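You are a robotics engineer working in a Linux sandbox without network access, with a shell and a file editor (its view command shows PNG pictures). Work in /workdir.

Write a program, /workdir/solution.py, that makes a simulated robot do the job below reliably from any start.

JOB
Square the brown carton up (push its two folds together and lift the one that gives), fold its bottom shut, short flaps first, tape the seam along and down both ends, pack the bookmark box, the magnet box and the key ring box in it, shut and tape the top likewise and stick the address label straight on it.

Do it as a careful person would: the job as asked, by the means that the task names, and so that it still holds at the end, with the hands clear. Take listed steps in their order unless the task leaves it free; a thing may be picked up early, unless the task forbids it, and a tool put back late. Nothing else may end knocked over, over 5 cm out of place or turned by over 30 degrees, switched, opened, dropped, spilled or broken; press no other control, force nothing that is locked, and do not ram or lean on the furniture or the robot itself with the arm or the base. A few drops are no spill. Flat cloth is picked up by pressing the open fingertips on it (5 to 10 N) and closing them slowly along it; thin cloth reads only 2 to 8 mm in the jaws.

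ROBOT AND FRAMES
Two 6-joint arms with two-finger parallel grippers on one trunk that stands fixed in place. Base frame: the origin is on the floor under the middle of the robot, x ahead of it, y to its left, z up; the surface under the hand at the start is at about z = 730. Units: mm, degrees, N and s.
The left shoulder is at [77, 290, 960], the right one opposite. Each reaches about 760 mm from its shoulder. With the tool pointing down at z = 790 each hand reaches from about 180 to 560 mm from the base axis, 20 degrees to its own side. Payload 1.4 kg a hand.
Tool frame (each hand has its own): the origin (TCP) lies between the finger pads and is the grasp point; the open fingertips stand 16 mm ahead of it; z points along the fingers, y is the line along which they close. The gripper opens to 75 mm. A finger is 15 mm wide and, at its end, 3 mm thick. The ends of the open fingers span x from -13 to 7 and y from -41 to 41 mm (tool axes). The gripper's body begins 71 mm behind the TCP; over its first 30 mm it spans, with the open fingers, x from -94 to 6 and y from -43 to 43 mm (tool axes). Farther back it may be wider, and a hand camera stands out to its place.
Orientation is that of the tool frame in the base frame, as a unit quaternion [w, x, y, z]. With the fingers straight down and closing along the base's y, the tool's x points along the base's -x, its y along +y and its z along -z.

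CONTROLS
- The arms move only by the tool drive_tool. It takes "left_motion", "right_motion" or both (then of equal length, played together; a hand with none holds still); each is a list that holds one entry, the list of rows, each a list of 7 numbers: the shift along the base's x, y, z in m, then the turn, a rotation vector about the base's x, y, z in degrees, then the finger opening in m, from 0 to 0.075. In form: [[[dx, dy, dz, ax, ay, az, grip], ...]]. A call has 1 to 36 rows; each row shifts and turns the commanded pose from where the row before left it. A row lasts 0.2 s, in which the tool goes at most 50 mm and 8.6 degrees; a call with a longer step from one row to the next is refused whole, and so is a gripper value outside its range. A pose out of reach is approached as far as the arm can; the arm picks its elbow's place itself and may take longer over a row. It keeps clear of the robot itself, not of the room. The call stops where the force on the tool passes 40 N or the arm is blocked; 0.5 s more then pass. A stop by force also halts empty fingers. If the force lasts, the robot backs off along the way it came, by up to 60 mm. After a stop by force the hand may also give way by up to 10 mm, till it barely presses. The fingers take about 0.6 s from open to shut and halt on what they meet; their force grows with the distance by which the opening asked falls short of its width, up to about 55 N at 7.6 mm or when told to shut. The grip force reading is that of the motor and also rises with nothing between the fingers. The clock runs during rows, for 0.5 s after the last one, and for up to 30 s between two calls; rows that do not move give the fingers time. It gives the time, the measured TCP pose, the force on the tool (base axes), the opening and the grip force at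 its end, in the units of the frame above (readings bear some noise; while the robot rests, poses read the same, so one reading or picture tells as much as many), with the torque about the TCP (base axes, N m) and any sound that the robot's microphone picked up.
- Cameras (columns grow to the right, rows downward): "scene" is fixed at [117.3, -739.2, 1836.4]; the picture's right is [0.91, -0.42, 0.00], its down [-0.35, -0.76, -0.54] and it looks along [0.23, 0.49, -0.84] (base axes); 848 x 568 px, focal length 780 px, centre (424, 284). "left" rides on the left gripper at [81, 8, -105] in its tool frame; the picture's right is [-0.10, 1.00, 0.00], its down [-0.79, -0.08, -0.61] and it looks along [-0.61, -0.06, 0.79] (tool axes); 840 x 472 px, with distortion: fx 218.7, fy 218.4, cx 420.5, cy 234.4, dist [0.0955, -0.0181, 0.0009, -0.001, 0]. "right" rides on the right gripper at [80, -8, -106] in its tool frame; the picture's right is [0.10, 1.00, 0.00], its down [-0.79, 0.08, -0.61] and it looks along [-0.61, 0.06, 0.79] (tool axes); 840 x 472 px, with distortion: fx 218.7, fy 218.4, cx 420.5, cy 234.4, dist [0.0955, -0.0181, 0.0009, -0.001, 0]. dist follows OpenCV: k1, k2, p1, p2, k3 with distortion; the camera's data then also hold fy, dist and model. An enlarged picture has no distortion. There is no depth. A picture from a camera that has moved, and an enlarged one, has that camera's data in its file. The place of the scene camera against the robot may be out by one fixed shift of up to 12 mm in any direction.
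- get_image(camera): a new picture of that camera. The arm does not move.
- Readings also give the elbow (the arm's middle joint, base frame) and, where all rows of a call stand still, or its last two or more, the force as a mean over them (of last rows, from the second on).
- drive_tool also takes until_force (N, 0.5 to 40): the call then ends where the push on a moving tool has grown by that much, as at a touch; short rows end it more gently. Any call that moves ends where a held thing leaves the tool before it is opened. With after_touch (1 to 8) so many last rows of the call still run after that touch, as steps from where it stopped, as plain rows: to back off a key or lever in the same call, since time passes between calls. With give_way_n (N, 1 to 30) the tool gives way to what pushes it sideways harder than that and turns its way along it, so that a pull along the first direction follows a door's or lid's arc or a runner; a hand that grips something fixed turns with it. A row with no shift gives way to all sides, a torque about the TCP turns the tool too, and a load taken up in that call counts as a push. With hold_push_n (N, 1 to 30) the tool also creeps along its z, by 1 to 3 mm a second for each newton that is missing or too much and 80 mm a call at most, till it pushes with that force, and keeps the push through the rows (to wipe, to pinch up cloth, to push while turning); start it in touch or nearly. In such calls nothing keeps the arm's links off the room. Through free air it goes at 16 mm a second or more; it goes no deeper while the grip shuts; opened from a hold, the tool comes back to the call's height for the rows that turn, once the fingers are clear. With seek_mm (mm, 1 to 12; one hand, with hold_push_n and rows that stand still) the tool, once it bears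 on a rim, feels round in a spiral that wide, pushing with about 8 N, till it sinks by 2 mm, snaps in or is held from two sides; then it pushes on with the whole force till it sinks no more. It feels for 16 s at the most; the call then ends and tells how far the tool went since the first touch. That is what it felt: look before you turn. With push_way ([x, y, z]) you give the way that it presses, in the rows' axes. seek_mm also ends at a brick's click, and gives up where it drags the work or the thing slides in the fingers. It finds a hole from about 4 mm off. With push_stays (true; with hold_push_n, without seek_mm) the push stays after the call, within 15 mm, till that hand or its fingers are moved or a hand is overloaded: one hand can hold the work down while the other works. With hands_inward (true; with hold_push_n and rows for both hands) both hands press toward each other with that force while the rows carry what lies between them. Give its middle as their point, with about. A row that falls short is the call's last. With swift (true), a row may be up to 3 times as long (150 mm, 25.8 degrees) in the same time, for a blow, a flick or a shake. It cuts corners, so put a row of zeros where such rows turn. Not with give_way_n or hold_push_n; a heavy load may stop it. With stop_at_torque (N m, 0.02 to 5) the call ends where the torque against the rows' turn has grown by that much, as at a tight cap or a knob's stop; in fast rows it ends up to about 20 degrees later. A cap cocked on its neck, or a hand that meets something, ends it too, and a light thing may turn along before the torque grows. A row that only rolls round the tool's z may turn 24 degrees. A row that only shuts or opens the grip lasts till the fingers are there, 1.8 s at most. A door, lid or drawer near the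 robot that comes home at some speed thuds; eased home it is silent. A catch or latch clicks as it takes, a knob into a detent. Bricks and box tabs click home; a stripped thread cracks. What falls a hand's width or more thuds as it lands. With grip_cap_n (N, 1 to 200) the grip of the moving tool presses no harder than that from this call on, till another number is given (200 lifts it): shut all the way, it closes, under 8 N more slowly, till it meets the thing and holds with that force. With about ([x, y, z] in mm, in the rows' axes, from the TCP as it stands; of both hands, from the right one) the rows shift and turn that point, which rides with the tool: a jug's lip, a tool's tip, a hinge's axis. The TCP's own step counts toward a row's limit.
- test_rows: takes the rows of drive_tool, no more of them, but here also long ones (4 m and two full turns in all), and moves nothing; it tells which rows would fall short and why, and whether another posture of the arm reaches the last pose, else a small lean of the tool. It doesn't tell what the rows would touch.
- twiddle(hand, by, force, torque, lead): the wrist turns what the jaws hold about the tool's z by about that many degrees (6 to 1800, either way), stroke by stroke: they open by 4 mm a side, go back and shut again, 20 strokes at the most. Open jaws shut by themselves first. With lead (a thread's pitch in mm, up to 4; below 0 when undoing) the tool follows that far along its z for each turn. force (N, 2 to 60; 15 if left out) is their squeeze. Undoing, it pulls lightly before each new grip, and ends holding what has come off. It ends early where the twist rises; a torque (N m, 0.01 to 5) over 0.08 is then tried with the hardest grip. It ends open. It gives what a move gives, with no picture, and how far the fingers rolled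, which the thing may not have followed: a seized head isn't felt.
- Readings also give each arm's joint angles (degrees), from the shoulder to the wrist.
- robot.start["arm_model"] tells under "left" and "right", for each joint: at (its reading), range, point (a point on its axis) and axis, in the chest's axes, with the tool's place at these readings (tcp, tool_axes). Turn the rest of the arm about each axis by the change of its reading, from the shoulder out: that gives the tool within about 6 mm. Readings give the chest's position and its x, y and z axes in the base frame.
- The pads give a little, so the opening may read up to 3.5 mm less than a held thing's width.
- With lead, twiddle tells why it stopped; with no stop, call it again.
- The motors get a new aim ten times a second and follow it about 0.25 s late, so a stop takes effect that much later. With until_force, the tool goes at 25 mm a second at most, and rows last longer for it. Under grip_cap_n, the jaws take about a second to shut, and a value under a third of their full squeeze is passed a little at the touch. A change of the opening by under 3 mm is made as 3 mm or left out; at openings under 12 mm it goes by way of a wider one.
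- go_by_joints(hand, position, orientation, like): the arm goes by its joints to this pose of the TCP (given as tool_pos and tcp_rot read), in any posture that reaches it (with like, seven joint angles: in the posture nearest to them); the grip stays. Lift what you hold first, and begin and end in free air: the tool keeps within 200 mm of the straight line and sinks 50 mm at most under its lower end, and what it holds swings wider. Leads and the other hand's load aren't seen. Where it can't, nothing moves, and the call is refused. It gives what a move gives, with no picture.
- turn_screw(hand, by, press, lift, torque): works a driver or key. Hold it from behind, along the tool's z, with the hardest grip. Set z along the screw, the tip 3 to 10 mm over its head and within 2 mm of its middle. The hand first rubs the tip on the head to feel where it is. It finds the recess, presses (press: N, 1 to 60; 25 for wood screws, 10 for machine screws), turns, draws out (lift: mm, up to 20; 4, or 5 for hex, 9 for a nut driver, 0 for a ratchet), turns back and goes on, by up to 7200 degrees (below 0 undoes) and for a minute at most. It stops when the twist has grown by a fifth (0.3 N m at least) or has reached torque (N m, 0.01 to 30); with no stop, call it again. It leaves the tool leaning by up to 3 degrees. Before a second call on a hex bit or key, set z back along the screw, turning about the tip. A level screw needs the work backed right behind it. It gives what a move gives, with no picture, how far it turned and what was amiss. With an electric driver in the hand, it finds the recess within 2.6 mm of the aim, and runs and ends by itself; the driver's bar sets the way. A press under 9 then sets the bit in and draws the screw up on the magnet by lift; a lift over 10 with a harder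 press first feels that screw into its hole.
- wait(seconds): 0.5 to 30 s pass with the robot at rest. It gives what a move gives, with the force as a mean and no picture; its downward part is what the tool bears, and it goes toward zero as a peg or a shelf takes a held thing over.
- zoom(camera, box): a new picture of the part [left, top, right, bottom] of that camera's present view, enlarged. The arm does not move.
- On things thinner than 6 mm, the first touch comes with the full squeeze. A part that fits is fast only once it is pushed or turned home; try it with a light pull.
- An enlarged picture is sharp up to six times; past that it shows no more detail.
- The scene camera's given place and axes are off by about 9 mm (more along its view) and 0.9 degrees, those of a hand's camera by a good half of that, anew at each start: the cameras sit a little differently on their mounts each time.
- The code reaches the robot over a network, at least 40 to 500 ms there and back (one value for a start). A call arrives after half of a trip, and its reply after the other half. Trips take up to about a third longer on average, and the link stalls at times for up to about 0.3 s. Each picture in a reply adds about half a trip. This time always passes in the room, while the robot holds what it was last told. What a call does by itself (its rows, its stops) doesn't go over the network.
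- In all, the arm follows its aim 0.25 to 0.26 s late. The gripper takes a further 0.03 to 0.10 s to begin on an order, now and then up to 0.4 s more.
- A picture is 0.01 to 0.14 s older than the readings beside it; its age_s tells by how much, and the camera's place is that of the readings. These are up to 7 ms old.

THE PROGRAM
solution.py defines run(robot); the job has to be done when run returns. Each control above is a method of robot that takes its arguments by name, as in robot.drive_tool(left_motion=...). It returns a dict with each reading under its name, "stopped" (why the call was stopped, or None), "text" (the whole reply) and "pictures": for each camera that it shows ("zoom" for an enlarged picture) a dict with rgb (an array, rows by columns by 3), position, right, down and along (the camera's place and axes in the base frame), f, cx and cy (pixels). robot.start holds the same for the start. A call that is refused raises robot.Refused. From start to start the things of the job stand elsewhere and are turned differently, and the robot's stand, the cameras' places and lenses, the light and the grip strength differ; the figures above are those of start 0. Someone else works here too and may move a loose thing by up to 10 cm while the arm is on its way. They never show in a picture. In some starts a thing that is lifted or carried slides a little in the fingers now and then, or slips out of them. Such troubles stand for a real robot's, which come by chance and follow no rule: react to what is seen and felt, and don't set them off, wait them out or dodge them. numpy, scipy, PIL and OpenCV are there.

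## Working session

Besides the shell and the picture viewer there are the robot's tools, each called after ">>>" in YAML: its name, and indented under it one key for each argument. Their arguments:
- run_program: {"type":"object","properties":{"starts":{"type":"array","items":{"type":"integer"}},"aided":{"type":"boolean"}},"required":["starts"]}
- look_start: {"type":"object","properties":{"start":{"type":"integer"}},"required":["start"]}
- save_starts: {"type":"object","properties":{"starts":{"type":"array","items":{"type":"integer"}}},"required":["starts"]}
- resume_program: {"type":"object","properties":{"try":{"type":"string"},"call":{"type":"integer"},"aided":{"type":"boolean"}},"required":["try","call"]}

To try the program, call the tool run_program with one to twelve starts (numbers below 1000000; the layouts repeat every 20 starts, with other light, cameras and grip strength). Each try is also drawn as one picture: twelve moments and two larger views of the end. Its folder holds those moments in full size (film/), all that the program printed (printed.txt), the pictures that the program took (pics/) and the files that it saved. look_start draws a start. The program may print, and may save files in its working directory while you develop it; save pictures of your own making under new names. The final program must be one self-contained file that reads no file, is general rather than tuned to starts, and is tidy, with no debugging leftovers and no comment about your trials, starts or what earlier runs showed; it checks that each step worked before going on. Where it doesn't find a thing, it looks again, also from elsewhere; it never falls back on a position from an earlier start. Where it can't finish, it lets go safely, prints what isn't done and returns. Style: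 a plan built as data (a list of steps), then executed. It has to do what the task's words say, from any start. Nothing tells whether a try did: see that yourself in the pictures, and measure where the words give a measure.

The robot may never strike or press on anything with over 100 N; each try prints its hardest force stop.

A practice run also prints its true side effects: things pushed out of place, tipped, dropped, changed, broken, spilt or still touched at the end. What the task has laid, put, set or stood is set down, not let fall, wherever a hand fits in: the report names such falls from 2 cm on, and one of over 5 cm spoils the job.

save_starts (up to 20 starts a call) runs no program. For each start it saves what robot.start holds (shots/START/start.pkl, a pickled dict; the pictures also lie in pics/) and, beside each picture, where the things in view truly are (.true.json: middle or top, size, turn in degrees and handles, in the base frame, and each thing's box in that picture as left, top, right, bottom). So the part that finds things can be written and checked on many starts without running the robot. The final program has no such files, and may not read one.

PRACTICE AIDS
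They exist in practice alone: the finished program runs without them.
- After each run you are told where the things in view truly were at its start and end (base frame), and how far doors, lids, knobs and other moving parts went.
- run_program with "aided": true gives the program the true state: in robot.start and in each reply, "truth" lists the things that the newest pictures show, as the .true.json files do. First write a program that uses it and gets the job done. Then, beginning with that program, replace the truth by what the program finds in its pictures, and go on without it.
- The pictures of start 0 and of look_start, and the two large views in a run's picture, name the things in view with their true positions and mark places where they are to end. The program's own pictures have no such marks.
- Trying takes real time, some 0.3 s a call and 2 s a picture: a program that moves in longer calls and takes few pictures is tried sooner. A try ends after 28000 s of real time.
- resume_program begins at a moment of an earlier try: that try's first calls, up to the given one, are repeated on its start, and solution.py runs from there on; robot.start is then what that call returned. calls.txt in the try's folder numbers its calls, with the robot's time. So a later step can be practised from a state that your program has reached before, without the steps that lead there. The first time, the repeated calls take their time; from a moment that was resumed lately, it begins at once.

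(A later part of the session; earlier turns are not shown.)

>>> run_program:
  starts: [630,631,632,633,634,645]

```text
start 630: the program ran to its end; ended at 1697 s after 846 calls; force stops 0; side effects: none; picture: runs/126_start630/film.png
truly, at the start (base frame, mm): brown carton middle [400.0, -120.0, 732.0], turned -90.0 degrees; bookmark box middle [436.0, 136.0, 742.0], turned 145.0 degrees; brown carton inside top [355.0, -120.0, 813.0], turned -90.0 degrees; magnet box middle [589.0, -16.0, 746.0], turned -102.0 degrees; key ring box middle [295.0, 158.0, 744.0], turned -82.0 degrees; address label middle [575.0, 120.0, 805.0], turned -90.0 degrees; brown carton left bottom flap middle [313.0, -90.0, 738.0], turned to 0.0 degrees (shut 90.0, open 0.0); brown carton front bottom flap middle [309.0, -120.0, 732.0], turned to 0.0 degrees (shut 90.0, open 0.0); brown carton left wall middle [400.0, -90.0, 738.0], turned to 2.0 degrees (shut 90.0, open 0.0); brown carton back bottom flap middle [309.0, -280.0, 741.0], turned to 0.0 degrees (shut 90.0, open 0.0); brown carton back wall middle [400.0, -280.0, 741.0], turned to 178.0 degrees (shut 90.0, open 0.0); brown carton left top flap middle [487.0, -90.0, 738.0], turned to 0.0 degrees (shut 90.0, open 0.0); brown carton right bottom flap middle [313.0, -310.0, 735.0], turned to -0.0 degrees (shut 90.0, open 0.0); brown carton front top flap middle [491.0, -120.0, 732.0], turned to 0.0 degrees (shut 90.0, open 0.0); brown carton right wall middle [400.0, -310.0, 735.0], turned to 2.0 degrees (shut 90.0, open 0.0); label feeder middle [601.0, 120.0, 767.0], turned -90.0 degrees
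truly, at the end (base frame, mm): brown carton middle [471.0, -35.0, 782.0], turned -43.0 degrees; address label middle [446.0, -70.0, 835.0], turned -134.0 degrees; chipboard gift tag middle [120.0, 640.0, 761.0], turned 6.0 degrees; chipboard gift tag middle [290.0, 640.0, 761.0], turned -7.0 degrees; kitchen scale tare button middle [315.0, 724.0, 779.0], slid to -0.0 (shut 0.0, open 2.0); teal tape gun middle [439.0, -531.0, 759.0], turned 10.0 degrees; kitchen scale middle [260.0, 810.0, 769.0], turned 0.0 degrees; ink pad middle [0.0, 770.0, 768.0], turned 90.0 degrees
truly, parts that move: brown carton left bottom flap turns from 90 (shut) to 0 (open) degrees: 0 at the start, -0.3 to 133.9 on the way, 89.7 at the end; brown carton front bottom flap turns from 90 (shut) to 0 (open) degrees: 0 at the start, -0.7 to 90.3 on the way, 90 at the end; brown carton left wall turns from 90 (shut) to 0 (open) degrees: 2 at the start, 2 to 129.7 on the way, 88.1 at the end; brown carton back bottom flap turns from 90 (shut) to 0 (open) degrees: 0 at the start, -5 to 90.3 on the way, 90 at the end; brown carton back wall turns from 90 (shut) to 0 (open) degrees: 178 at the start, 50.3 to 178 on the way, 91.9 at the end; brown carton left top flap turns from 90 (shut) to 0 (open) degrees: 0 at the start, -1.2 to 132.5 on the way, 90 at the end; brown carton right bottom flap turns from 90 (shut) to 0 (open) degrees: -0 at the start, -0.3 to 136.4 on the way, 89.7 at the end; brown carton front top flap turns from 90 (shut) to 0 (open) degrees: 0 at the start, -1.9 to 90.3 on the way, 90.3 at the end
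Trying to set the boxes aside: the fingers met something beside the magnet box.
The carton is packed, taped shut and labelled.

start 631: the program ran to its end; ended at 1590 s after 899 calls; force stops 0; side effects: none; picture: runs/126_start631/film.png
truly, at the start (base frame, mm): bookmark box middle [482.0, 166.0, 742.0], turned 4.0 degrees; brown carton inside top [455.0, -170.0, 813.0], turned -90.0 degrees; magnet box middle [557.0, 7.0, 746.0], turned -1.0 degrees; key ring box middle [346.0, 85.0, 744.0], turned 92.0 degrees; address label middle [675.0, 70.0, 805.0], turned -90.0 degrees; brown carton left bottom flap middle [413.0, -140.0, 738.0], turned to 0.0 degrees (shut 90.0, open 0.0); brown carton front bottom flap middle [409.0, -170.0, 732.0], turned to 0.0 degrees (shut 90.0, open 0.0); brown carton back bottom flap middle [409.0, -330.0, 741.0], turned to 0.0 degrees (shut 90.0, open 0.0); brown carton left wall middle [500.0, -140.0, 738.0], turned to 2.0 degrees (shut 90.0, open 0.0); brown carton right bottom flap middle [413.0, -360.0, 735.0], turned to -0.0 degrees (shut 90.0, open 0.0); brown carton back wall middle [500.0, -330.0, 741.0], turned to 178.0 degrees (shut 90.0, open 0.0); brown carton right wall middle [500.0, -360.0, 735.0], turned to 2.0 degrees (shut 90.0, open 0.0); brown carton left top flap middle [587.0, -140.0, 738.0], turned to 0.0 degrees (shut 90.0, open 0.0); brown carton front top flap middle [591.0, -170.0, 732.0], turned to 0.0 degrees (shut 90.0, open 0.0); brown carton back top flap middle [591.0, -330.0, 741.0], turned to 0.0 degrees (shut 90.0, open 0.0); label feeder middle [701.0, 70.0, 767.0], turned -90.0 degrees
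truly, at the end (base frame, mm): brown carton middle [479.0, -30.0, 782.0], turned -38.0 degrees; address label middle [458.0, -70.0, 835.0], turned -125.0 degrees; rubber stamp middle [90.0, 585.0, 797.0], turned 0.0 degrees; chipboard gift tag middle [220.0, 590.0, 761.0], turned 6.0 degrees; chipboard gift tag middle [390.0, 590.0, 761.0], turned -7.0 degrees; ink pad middle [100.0, 720.0, 768.0], turned 90.0 degrees; kitchen scale tare button middle [415.0, 674.0, 779.0], slid to -0.0 (shut 0.0, open 2.0); kitchen scale middle [360.0, 760.0, 769.0], turned 0.0 degrees
truly, parts that move: brown carton left bottom flap turns from 90 (shut) to 0 (open) degrees: 0 at the start, 0 to 137.9 on the way, 89.7 at the end; brown carton front bottom flap turns from 90 (shut) to 0 (open) degrees: 0 at the start, -1.4 to 90.3 on the way, 90 at the end; brown carton back bottom flap turns from 90 (shut) to 0 (open) degrees: 0 at the start, -11.7 to 90.3 on the way, 90 at the end; brown carton left wall turns from 90 (shut) to 0 (open) degrees: 2 at the start, 2 to 131.5 on the way, 87.6 at the end; brown carton right bottom flap turns from 90 (shut) to 0 (open) degrees: -0 at the start, -0 to 138.5 on the way, 89.7 at the end; brown carton back wall turns from 90 (shut) to 0 (open) degrees: 178 at the start, 48.5 to 178 on the way, 92.4 at the end; brown carton right wall turns from 90 (shut) to 0 (open) degrees: 2 at the start, 2 to 131.5 on the way, 87.6 at the end; brown carton left top flap turns from 90 (shut) to 0 (open) degrees: 0 at the start, -0.9 to 136.4 on the way, 90 at the end
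Trying to fold the bottom's long flaps: the long flaps are not held down.
Trying to pack the bookmark box: something stopped the bookmark box on its way into the carton.
The carton is packed, taped shut and labelled.

start 632: the program ran to its end; ended at 1730 s after 930 calls; force stops 0; side effects: none; picture: runs/126_start632/film.png
truly, at the start (base frame, mm): brown carton middle [460.0, -220.0, 732.0], turned -90.0 degrees; bookmark box middle [357.0, 6.0, 742.0], turned -96.0 degrees; brown carton inside top [415.0, -220.0, 813.0], turned -90.0 degrees; magnet box middle [558.0, -1.0, 746.0], turned 129.0 degrees; key ring box middle [564.0, 141.0, 744.0], turned -3.0 degrees; address label middle [708.0, 17.0, 805.0], turned -120.0 degrees; chipboard gift tag middle [390.0, 540.0, 761.0], turned -7.0 degrees; brown carton back bottom flap middle [368.0, -380.0, 741.0], turned to 0.0 degrees (shut 90.0, open 0.0); brown carton back wall middle [459.0, -380.0, 741.0], turned to 178.0 degrees (shut 90.0, open 0.0); brown carton front bottom flap middle [368.0, -220.0, 732.0], turned to 0.0 degrees (shut 90.0, open 0.0); kitchen scale tare button middle [415.0, 624.0, 779.0], slid to -0.0 (shut 0.0, open 2.0); brown carton left bottom flap middle [372.0, -190.0, 738.0], turned to 0.0 degrees (shut 90.0, open 0.0); chipboard gift tag middle [220.0, 540.0, 761.0], turned 6.0 degrees; brown carton left wall middle [460.0, -190.0, 738.0], turned to 2.0 degrees (shut 90.0, open 0.0); brown carton back top flap middle [551.0, -380.0, 741.0], turned to 0.0 degrees (shut 90.0, open 0.0); brown carton front top flap middle [551.0, -220.0, 732.0], turned to 0.0 degrees (shut 90.0, open 0.0)
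truly, at the end (base frame, mm): brown carton middle [468.0, -37.0, 782.0], turned -43.0 degrees; address label middle [441.0, -86.0, 835.0], turned -135.0 degrees
truly, parts that move: brown carton back bottom flap turns from 90 (shut) to 0 (open) degrees: 0 at the start, -9.7 to 90.3 on the way, 90 at the end; brown carton back wall turns from 90 (shut) to 0 (open) degrees: 178 at the start, 49.4 to 178 on the way, 92.2 at the end; brown carton front bottom flap turns from 90 (shut) to 0 (open) degrees: 0 at the start, -0.1 to 90.3 on the way, 90 at the end; kitchen scale tare button slides from 0 (shut) to 2 (open) mm: -0 at the start, -0 to -0 on the way, -0 at the end; brown carton left bottom flap turns from 90 (shut) to 0 (open) degrees: 0 at the start, -0.5 to 134.3 on the way, 89.7 at the end; brown carton left wall turns from 90 (shut) to 0 (open) degrees: 2 at the start, 2 to 130.6 on the way, 87.8 at the end; brown carton back top flap turns from 90 (shut) to 0 (open) degrees: 0 at the start, -7.3 to 90.3 on the way, 90.2 at the end; brown carton front top flap turns from 90 (shut) to 0 (open) degrees: 0 at the start, -2.6 to 90.3 on the way, 90.3 at the end
About to set the boxes aside: the bookmark box has moved.
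Trying to pack the magnet box: stopped in row 5 (left hand): the held thing left the tool.
Trying to check the top's tape: stopped in row 33 (right hand): the held thing left the tool.
Trying to check the top's tape: there is no room to move the tape gun.
The carton is packed, taped shut and labelled.

start 633: the program ran to its end; ended at 1353 s after 799 calls; force stops 0; side effects: none; picture: runs/126_start633/film.png
truly, at the start (base frame, mm): brown carton middle [468.0, -160.0, 732.0], turned -92.0 degrees; bookmark box middle [372.0, 143.0, 742.0], turned 117.0 degrees; brown carton inside top [423.0, -159.0, 813.0], turned -92.0 degrees; magnet box middle [497.0, 58.0, 746.0], turned -57.0 degrees; key ring box middle [341.0, -5.0, 744.0], turned -145.0 degrees; address label middle [607.0, 124.0, 805.0], turned -86.0 degrees; chipboard gift tag middle [340.0, 590.0, 761.0], turned -7.0 degrees; kitchen scale tare button middle [365.0, 674.0, 779.0], slid to -0.0 (shut 0.0, open 2.0); brown carton left bottom flap middle [382.0, -127.0, 738.0], turned to 0.0 degrees (shut 90.0, open 0.0); brown carton front bottom flap middle [377.0, -157.0, 732.0], turned to 0.0 degrees (shut 90.0, open 0.0); chipboard gift tag middle [170.0, 590.0, 761.0], turned 6.0 degrees; brown carton back bottom flap middle [371.0, -317.0, 741.0], turned to 0.0 degrees (shut 90.0, open 0.0); brown carton left wall middle [469.0, -130.0, 738.0], turned to 2.0 degrees (shut 90.0, open 0.0); kitchen scale middle [310.0, 760.0, 769.0], turned 0.0 degrees; brown carton right bottom flap middle [374.0, -347.0, 735.0], turned to -0.0 degrees (shut 90.0, open 0.0); brown carton back wall middle [462.0, -320.0, 741.0], turned to 178.0 degrees (shut 90.0, open 0.0)
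truly, at the end (base frame, mm): brown carton middle [469.0, -32.0, 782.0], turned -42.0 degrees; address label middle [445.0, -68.0, 835.0], turned -131.0 degrees; chipboard gift tag middle [170.0, 590.0, 761.0], turned 6.0 degrees; rubber stamp middle [40.0, 585.0, 797.0], turned 0.0 degrees; chipboard gift tag middle [340.0, 590.0, 761.0], turned -7.0 degrees; ink pad middle [50.0, 720.0, 768.0], turned 90.0 degrees; kitchen scale middle [310.0, 760.0, 769.0], turned 0.0 degrees; teal tape gun middle [514.0, -587.0, 759.0], turned 2.0 degrees
truly, parts that move: kitchen scale tare button slides from 0 (shut) to 2 (open) mm: -0 at the start, -0 to -0 on the way, -0 at the end; brown carton left bottom flap turns from 90 (shut) to 0 (open) degrees: 0 at the start, -0.6 to 136.2 on the way, 89.7 at the end; brown carton front bottom flap turns from 90 (shut) to 0 (open) degrees: 0 at the start, -0.1 to 90.3 on the way, 90 at the end; brown carton back bottom flap turns from 90 (shut) to 0 (open) degrees: 0 at the start, -10.9 to 90.3 on the way, 90 at the end; brown carton left wall turns from 90 (shut) to 0 (open) degrees: 2 at the start, 2 to 131.7 on the way, 88.1 at the end; brown carton right bottom flap turns from 90 (shut) to 0 (open) degrees: -0 at the start, -0 to 136.6 on the way, 89.7 at the end; brown carton back wall turns from 90 (shut) to 0 (open) degrees: 178 at the start, 48.3 to 178 on the way, 91.9 at the end; brown carton right wall turns from 90 (shut) to 0 (open) degrees: 2 at the start, 2 to 131.7 on the way, 88.1 at the end
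About to square the carton up: the carton has slipped from between the hands.
About to square the carton up: the carton has moved.
Trying to tape the bottom: stopped in row 26 (right hand): the held thing left the tool.
The carton is packed, taped shut and labelled.

start 634: the program ran to its end; ended at 1461 s after 879 calls; force stops 0; side effects: none; picture: runs/126_start634/film.png
truly, at the start (base frame, mm): brown carton middle [450.0, -220.0, 732.0], turned -90.0 degrees; bookmark box middle [366.0, 138.0, 742.0], turned 136.0 degrees; brown carton inside top [405.0, -220.0, 813.0], turned -90.0 degrees; magnet box middle [519.0, -5.0, 746.0], turned -35.0 degrees; key ring box middle [350.0, -25.0, 744.0], turned -6.0 degrees; address label middle [625.0, 20.0, 805.0], turned -90.0 degrees; chipboard gift tag middle [340.0, 540.0, 761.0], turned -7.0 degrees; brown carton back bottom flap middle [359.0, -380.0, 741.0], turned to 0.0 degrees (shut 90.0, open 0.0); brown carton front bottom flap middle [359.0, -220.0, 732.0], turned to 0.0 degrees (shut 90.0, open 0.0); brown carton back wall middle [450.0, -380.0, 741.0], turned to 178.0 degrees (shut 90.0, open 0.0); kitchen scale tare button middle [365.0, 624.0, 779.0], slid to -0.0 (shut 0.0, open 2.0); brown carton left bottom flap middle [363.0, -190.0, 738.0], turned to 0.0 degrees (shut 90.0, open 0.0); brown carton left wall middle [450.0, -190.0, 738.0], turned to 2.0 degrees (shut 90.0, open 0.0); brown carton back top flap middle [541.0, -380.0, 741.0], turned to 0.0 degrees (shut 90.0, open 0.0); brown carton front top flap middle [541.0, -220.0, 732.0], turned to 0.0 degrees (shut 90.0, open 0.0); brown carton left top flap middle [537.0, -190.0, 738.0], turned to 0.0 degrees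 (shut 90.0, open 0.0)
truly, at the end (base frame, mm): brown carton middle [484.0, -45.0, 782.0], turned -44.0 degrees; key ring box middle [414.0, -41.0, 751.0], turned 138.0 degrees; address label middle [465.0, -84.0, 835.0], turned -136.0 degrees; teal tape gun middle [489.0, -632.0, 759.0], turned 12.0 degrees
truly, parts that move: brown carton back bottom flap turns from 90 (shut) to 0 (open) degrees: 0 at the start, -5.2 to 90.3 on the way, 90 at the end; brown carton front bottom flap turns from 90 (shut) to 0 (open) degrees: 0 at the start, -2.5 to 90.3 on the way, 90 at the end; brown carton back wall turns from 90 (shut) to 0 (open) degrees: 178 at the start, 49.5 to 178 on the way, 92.4 at the end; kitchen scale tare button slides from 0 (shut) to 2 (open) mm: -0 at the start, -0 to -0 on the way, -0 at the end; brown carton left bottom flap turns from 90 (shut) to 0 (open) degrees: 0 at the start, -0.1 to 137.9 on the way, 89.7 at the end; brown carton left wall turns from 90 (shut) to 0 (open) degrees: 2 at the start, 2 to 130.5 on the way, 87.6 at the end; brown carton back top flap turns from 90 (shut) to 0 (open) degrees: 0 at the start, -7.8 to 90.3 on the way, 90.2 at the end; brown carton front top flap turns from 90 (shut) to 0 (open) degrees: 0 at the start, -2.5 to 90.3 on the way, 90.3 at the end
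Trying to set the boxes aside: stopped in row 6 (left hand): the held thing left the tool.
About to set the boxes aside: the magnet box has moved.
Trying to pack the bookmark box: stopped in row 6 (right hand): the held thing left the tool.
Trying to pack the key ring box: something stopped the key ring box on its way into the carton.
Trying to pack the key ring box: stopped in row 7 (right hand): the held thing left the tool.
Trying to tape the top: stopped in row 5 (right hand): the held thing left the tool.
Trying to put the tape gun back: the tape gun is not where it was to be set down.
The carton is packed, taped shut and labelled.

start 645: the program ran to its end; ended at 1699 s after 979 calls; force stops 0; side effects: none; picture: runs/126_start645/film.png
truly, at the start (base frame, mm): brown carton middle [334.0, -268.0, 732.0], turned -97.0 degrees; bookmark box middle [234.0, -16.0, 742.0], turned 101.0 degrees; brown carton inside top [290.0, -263.0, 813.0], turned -97.0 degrees; magnet box middle [324.0, -22.0, 746.0], turned 102.0 degrees; key ring box middle [281.0, 121.0, 744.0], turned 172.0 degrees; address label middle [431.0, 93.0, 805.0], turned -87.0 degrees; brown carton left wall middle [338.0, -239.0, 738.0], turned to 2.0 degrees (shut 90.0, open 0.0); brown carton left bottom flap middle [251.0, -227.0, 738.0], turned to 0.0 degrees (shut 90.0, open 0.0); brown carton front bottom flap middle [243.0, -257.0, 732.0], turned to 0.0 degrees (shut 90.0, open 0.0); brown carton back wall middle [313.0, -427.0, 741.0], turned to 178.0 degrees (shut 90.0, open 0.0); brown carton left top flap middle [425.0, -250.0, 738.0], turned to 0.0 degrees (shut 90.0, open 0.0); brown carton front top flap middle [425.0, -280.0, 732.0], turned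 to 0.0 degrees (shut 90.0, open 0.0); brown carton back bottom flap middle [223.0, -415.0, 741.0], turned to 0.0 degrees (shut 90.0, open 0.0); brown carton back top flap middle [404.0, -439.0, 741.0], turned to 0.0 degrees (shut 90.0, open 0.0); chipboard gift tag middle [240.0, 540.0, 761.0], turned -7.0 degrees; leaflet middle [619.0, -269.0, 863.0], turned -98.0 degrees
truly, at the end (base frame, mm): brown carton middle [453.0, -108.0, 782.0], turned -53.0 degrees; address label middle [421.0, -139.0, 835.0], turned -142.0 degrees; teal tape gun middle [373.0, -654.0, 759.0], turned 3.0 degrees; brown carton back wall middle [325.0, -210.0, 782.0], turned to 91.6 degrees (shut 90.0, open 0.0); brown carton back top flap middle [358.0, -186.0, 833.0], turned to 90.2 degrees (shut 90.0, open 0.0); brown carton right top flap middle [431.0, -217.0, 829.0], turned to 90.0 degrees (shut 90.0, open 0.0); brown carton right wall middle [456.0, -249.0, 782.0], turned to 88.4 degrees (shut 90.0, open 0.0)
truly, parts that move: brown carton left wall turns from 90 (shut) to 0 (open) degrees: 2 at the start, 2 to 131.3 on the way, 88.4 at the end; brown carton left bottom flap turns from 90 (shut) to 0 (open) degrees: 0 at the start, 0 to 131.7 on the way, 89.7 at the end; brown carton front bottom flap turns from 90 (shut) to 0 (open) degrees: 0 at the start, -0.2 to 90.3 on the way, 90 at the end; brown carton back wall turns from 90 (shut) to 0 (open) degrees: 178 at the start, 48.7 to 178 on the way, 91.6 at the end; brown carton left top flap turns from 90 (shut) to 0 (open) degrees: 0 at the start, -1 to 133.8 on the way, 90 at the end; brown carton front top flap turns from 90 (shut) to 0 (open) degrees: 0 at the start, -0.3 to 90.3 on the way, 90.3 at the end; brown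 carton back bottom flap turns from 90 (shut) to 0 (open) degrees: 0 at the start, -7.8 to 90.3 on the way, 90 at the end; brown carton back top flap turns from 90 (shut) to 0 (open) degrees: 0 at the start, -7.8 to 90.3 on the way, 90.2 at the end
Trying to pack the bookmark box: stopped in row 6 (right hand): the held thing left the tool.
About to pack the key ring box: the key ring box has moved.
Trying to pack the key ring box: stopped in row 7 (right hand): the held thing left the tool.
Trying to tape the top: stopped in row 5 (right hand): the held thing left the tool.
Trying to tape the top: stopped in row 6 (right hand): the held thing left the tool.
The carton is packed, taped shut and labelled.
```

```bash
cd /workdir/dev; python3 vf.py 126_start630 126_start631 126_start632 126_start633; cp ../w/a.png ../w/v1.png; python3 vf.py 126_start634 126_start645 125_start626; cp ../w/a.png ../w/v2.png; python3 vf.py 125_start627 125_start628 125_start629; cp ../w/a.png ../w/v3.png; for s in 626 627 628 629; do echo $s; cat ../runs/125_start$s/printed.txt; done; cmp ../solution.py ../runs/126_start630/solution.py && echo same
```

```text
126_start630 [412, 737, 825]
126_start631 [461, 872]
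126_start632 [375, 744]
126_start633 [433, 774]
126_start634 [396, 836]
126_start645 [399, 868, 955]
125_start626 [429, 832]
125_start627 [376, 718]
125_start628 [534, 905]
125_start629 [399, 760]
626
Trying to pack the bookmark box: stopped in row 11 (left hand): the held thing left the tool.
Trying to tape the top: stopped in row 6 (right hand): the held thing left the tool.
The carton is packed, taped shut and labelled.
627
Trying to set the boxes aside: stopped in row 6 (left hand): the held thing left the tool.
The carton is packed, taped shut and labelled.
628
Trying to set the boxes aside: stopped in row 5 (left hand): the held thing left the tool.
Trying to tape the bottom: stopped in row 14 (right hand): the held thing left the tool.
Trying to tape the bottom: there is no room to move the tape gun.
The carton is packed, taped shut and labelled.
629
The carton is packed, taped shut and labelled.
same
```

View /workdir/w/v1.png

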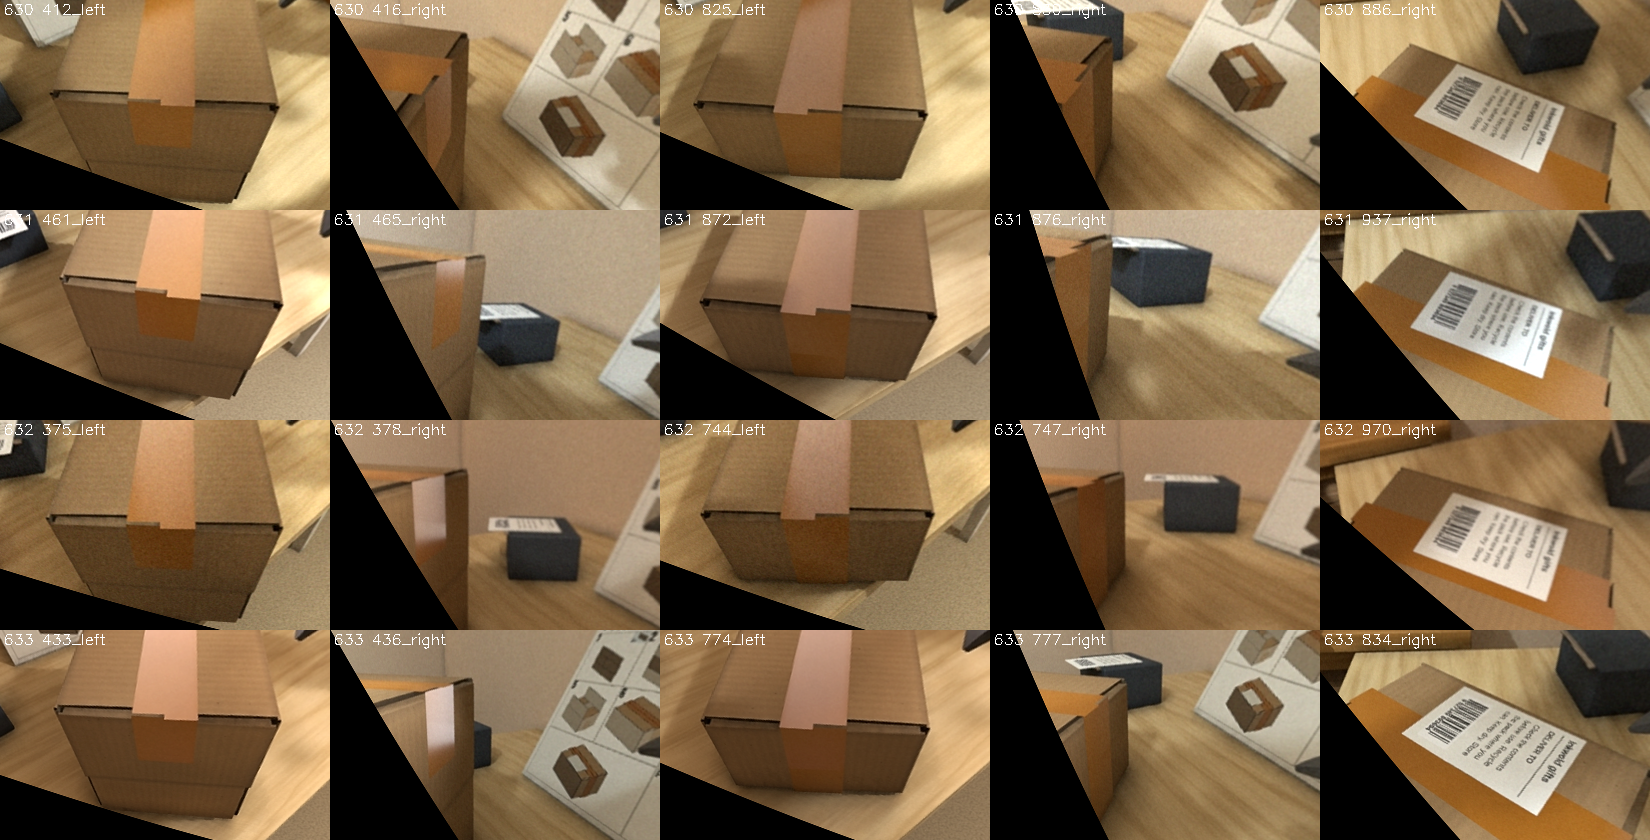

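View /workdir/w/v2.png

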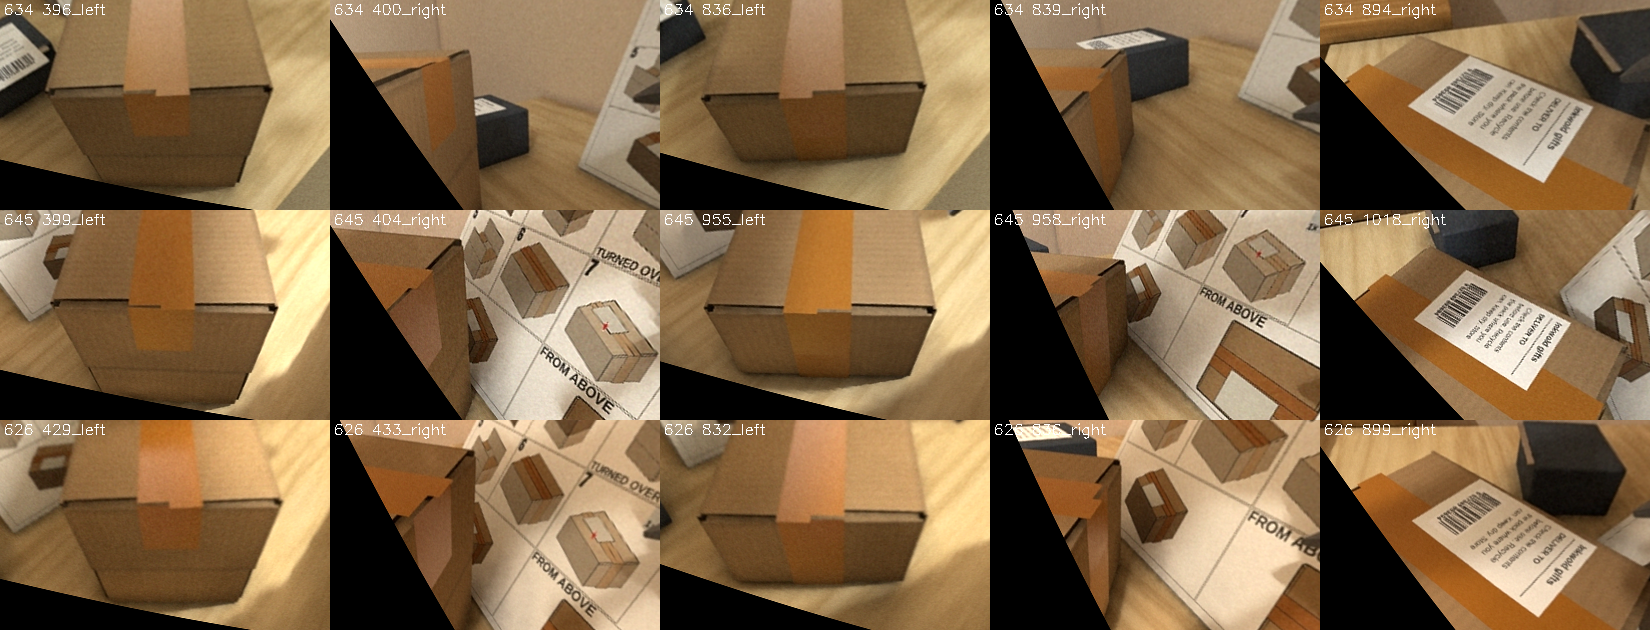

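View /workdir/w/v3.png

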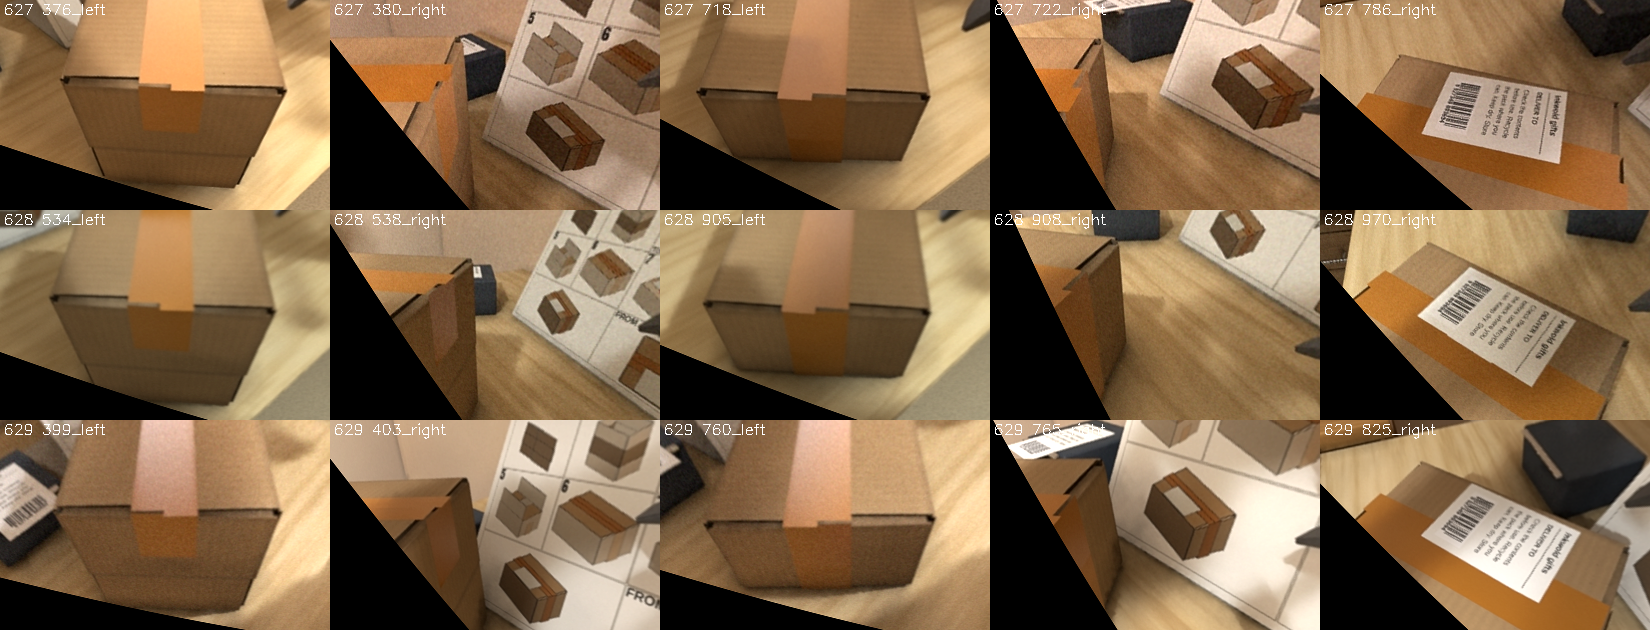

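```bash
cd /workdir; python3 - <<'E'
import cv2,glob,numpy as np
I=[]
for r in [f'125_start{s}' for s in (626,627,628,629)]+[f'126_start{s}' for s in (630,631,632,633,634,645)]:
    im=cv2.resize(cv2.imread(sorted(glob.glob(f'runs/{r}/film/*'))[-1]),(480,322),interpolation=cv2.INTER_AREA); cv2.putText(im,r,(4,16),0,.55,(0,0,255),2); I.append(im)
I+=[I[0]*0]*2; cv2.imwrite('w/v4.png',np.vstack([np.hstack(I[k:k+4]) for k in (0,4,8)]))
E
grep -n -i "\bstart[s]\? [0-9]\|debug\|trial\|run [0-9]\|truth\|TODO" solution.py; head -22 solution.py
```

```text
"""Makes up a flat carton, packs three boxes in it, tapes it shut and labels it.

The arms first calibrate themselves from what their cameras see. After that every
place is a true place in the base frame (mm, degrees, N), found with the hand cameras.
"""
import itertools
import math
import re
from collections import namedtuple
from contextlib import contextmanager
from dataclasses import dataclass, field, replace
from functools import cached_property, partial

import cv2
import numpy as np
from scipy import sparse
from scipy.spatial.distance import cdist
from scipy.spatial.transform import Rotation

LEFT, RIGHT = "left", "right"
HANDS = (LEFT, RIGHT)
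SIDE = {LEFT: 1, RIGHT: -1}
```

View /workdir/w/v4.png

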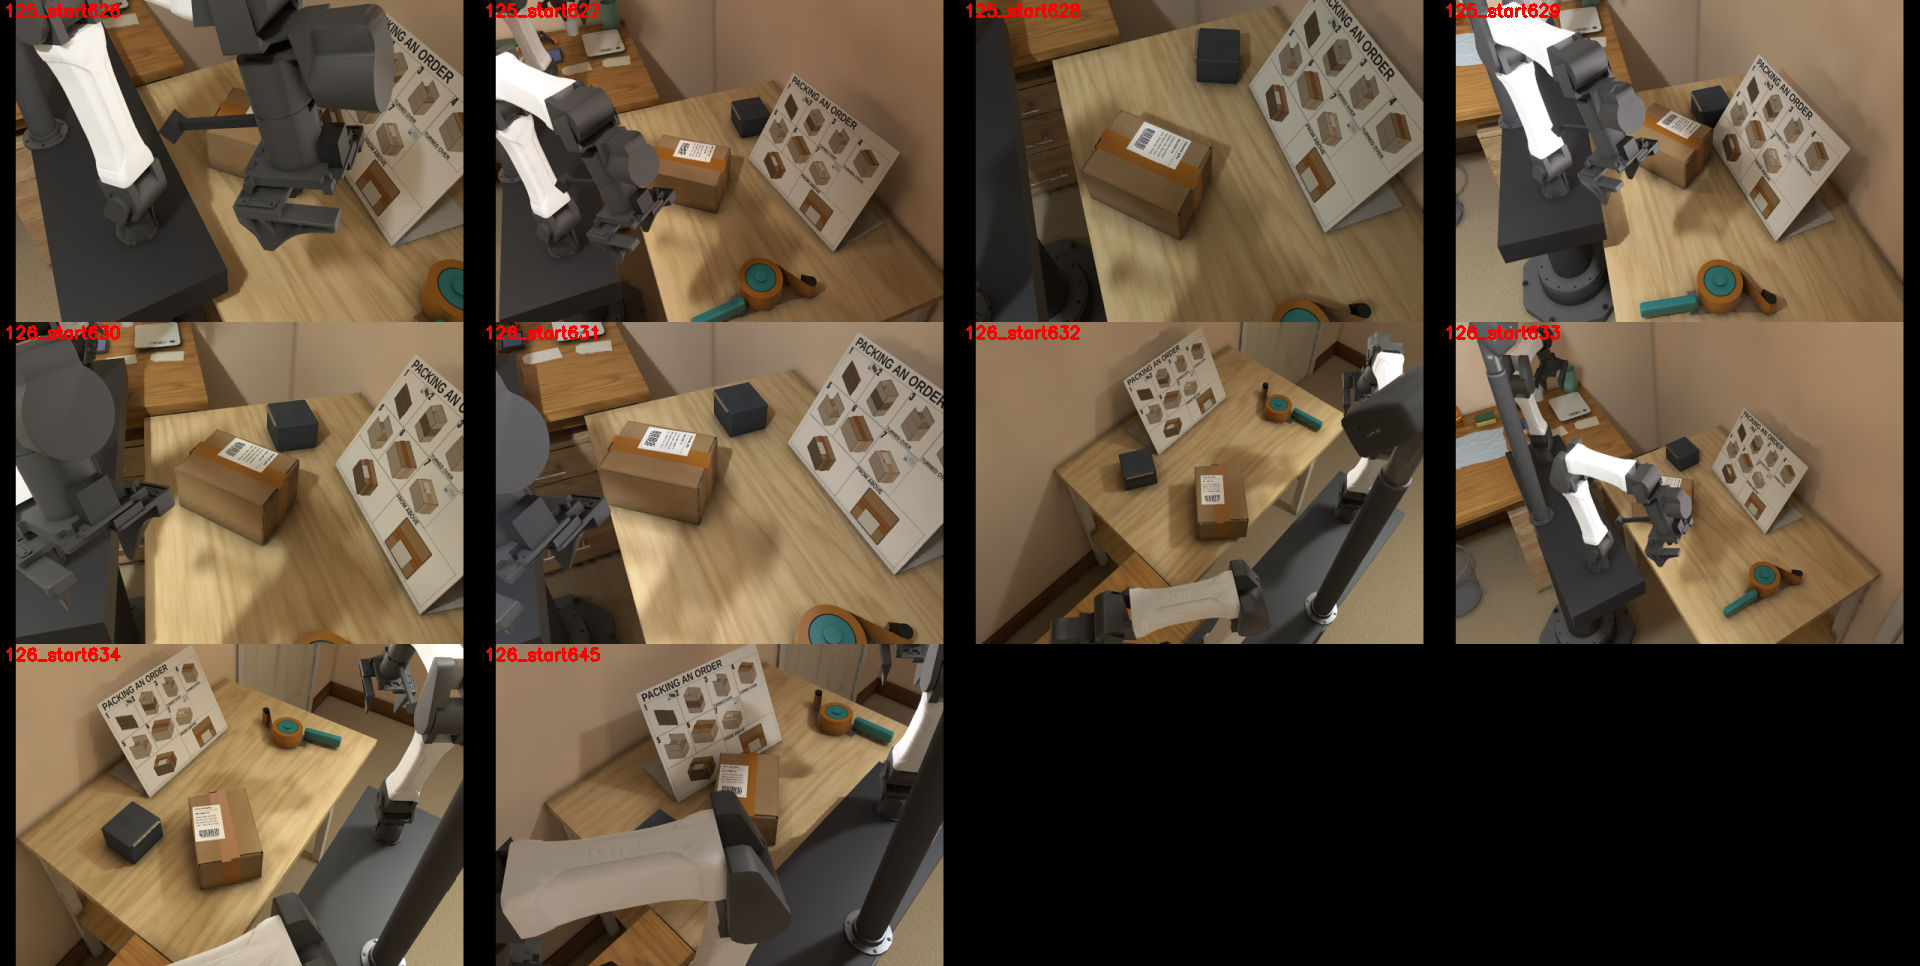

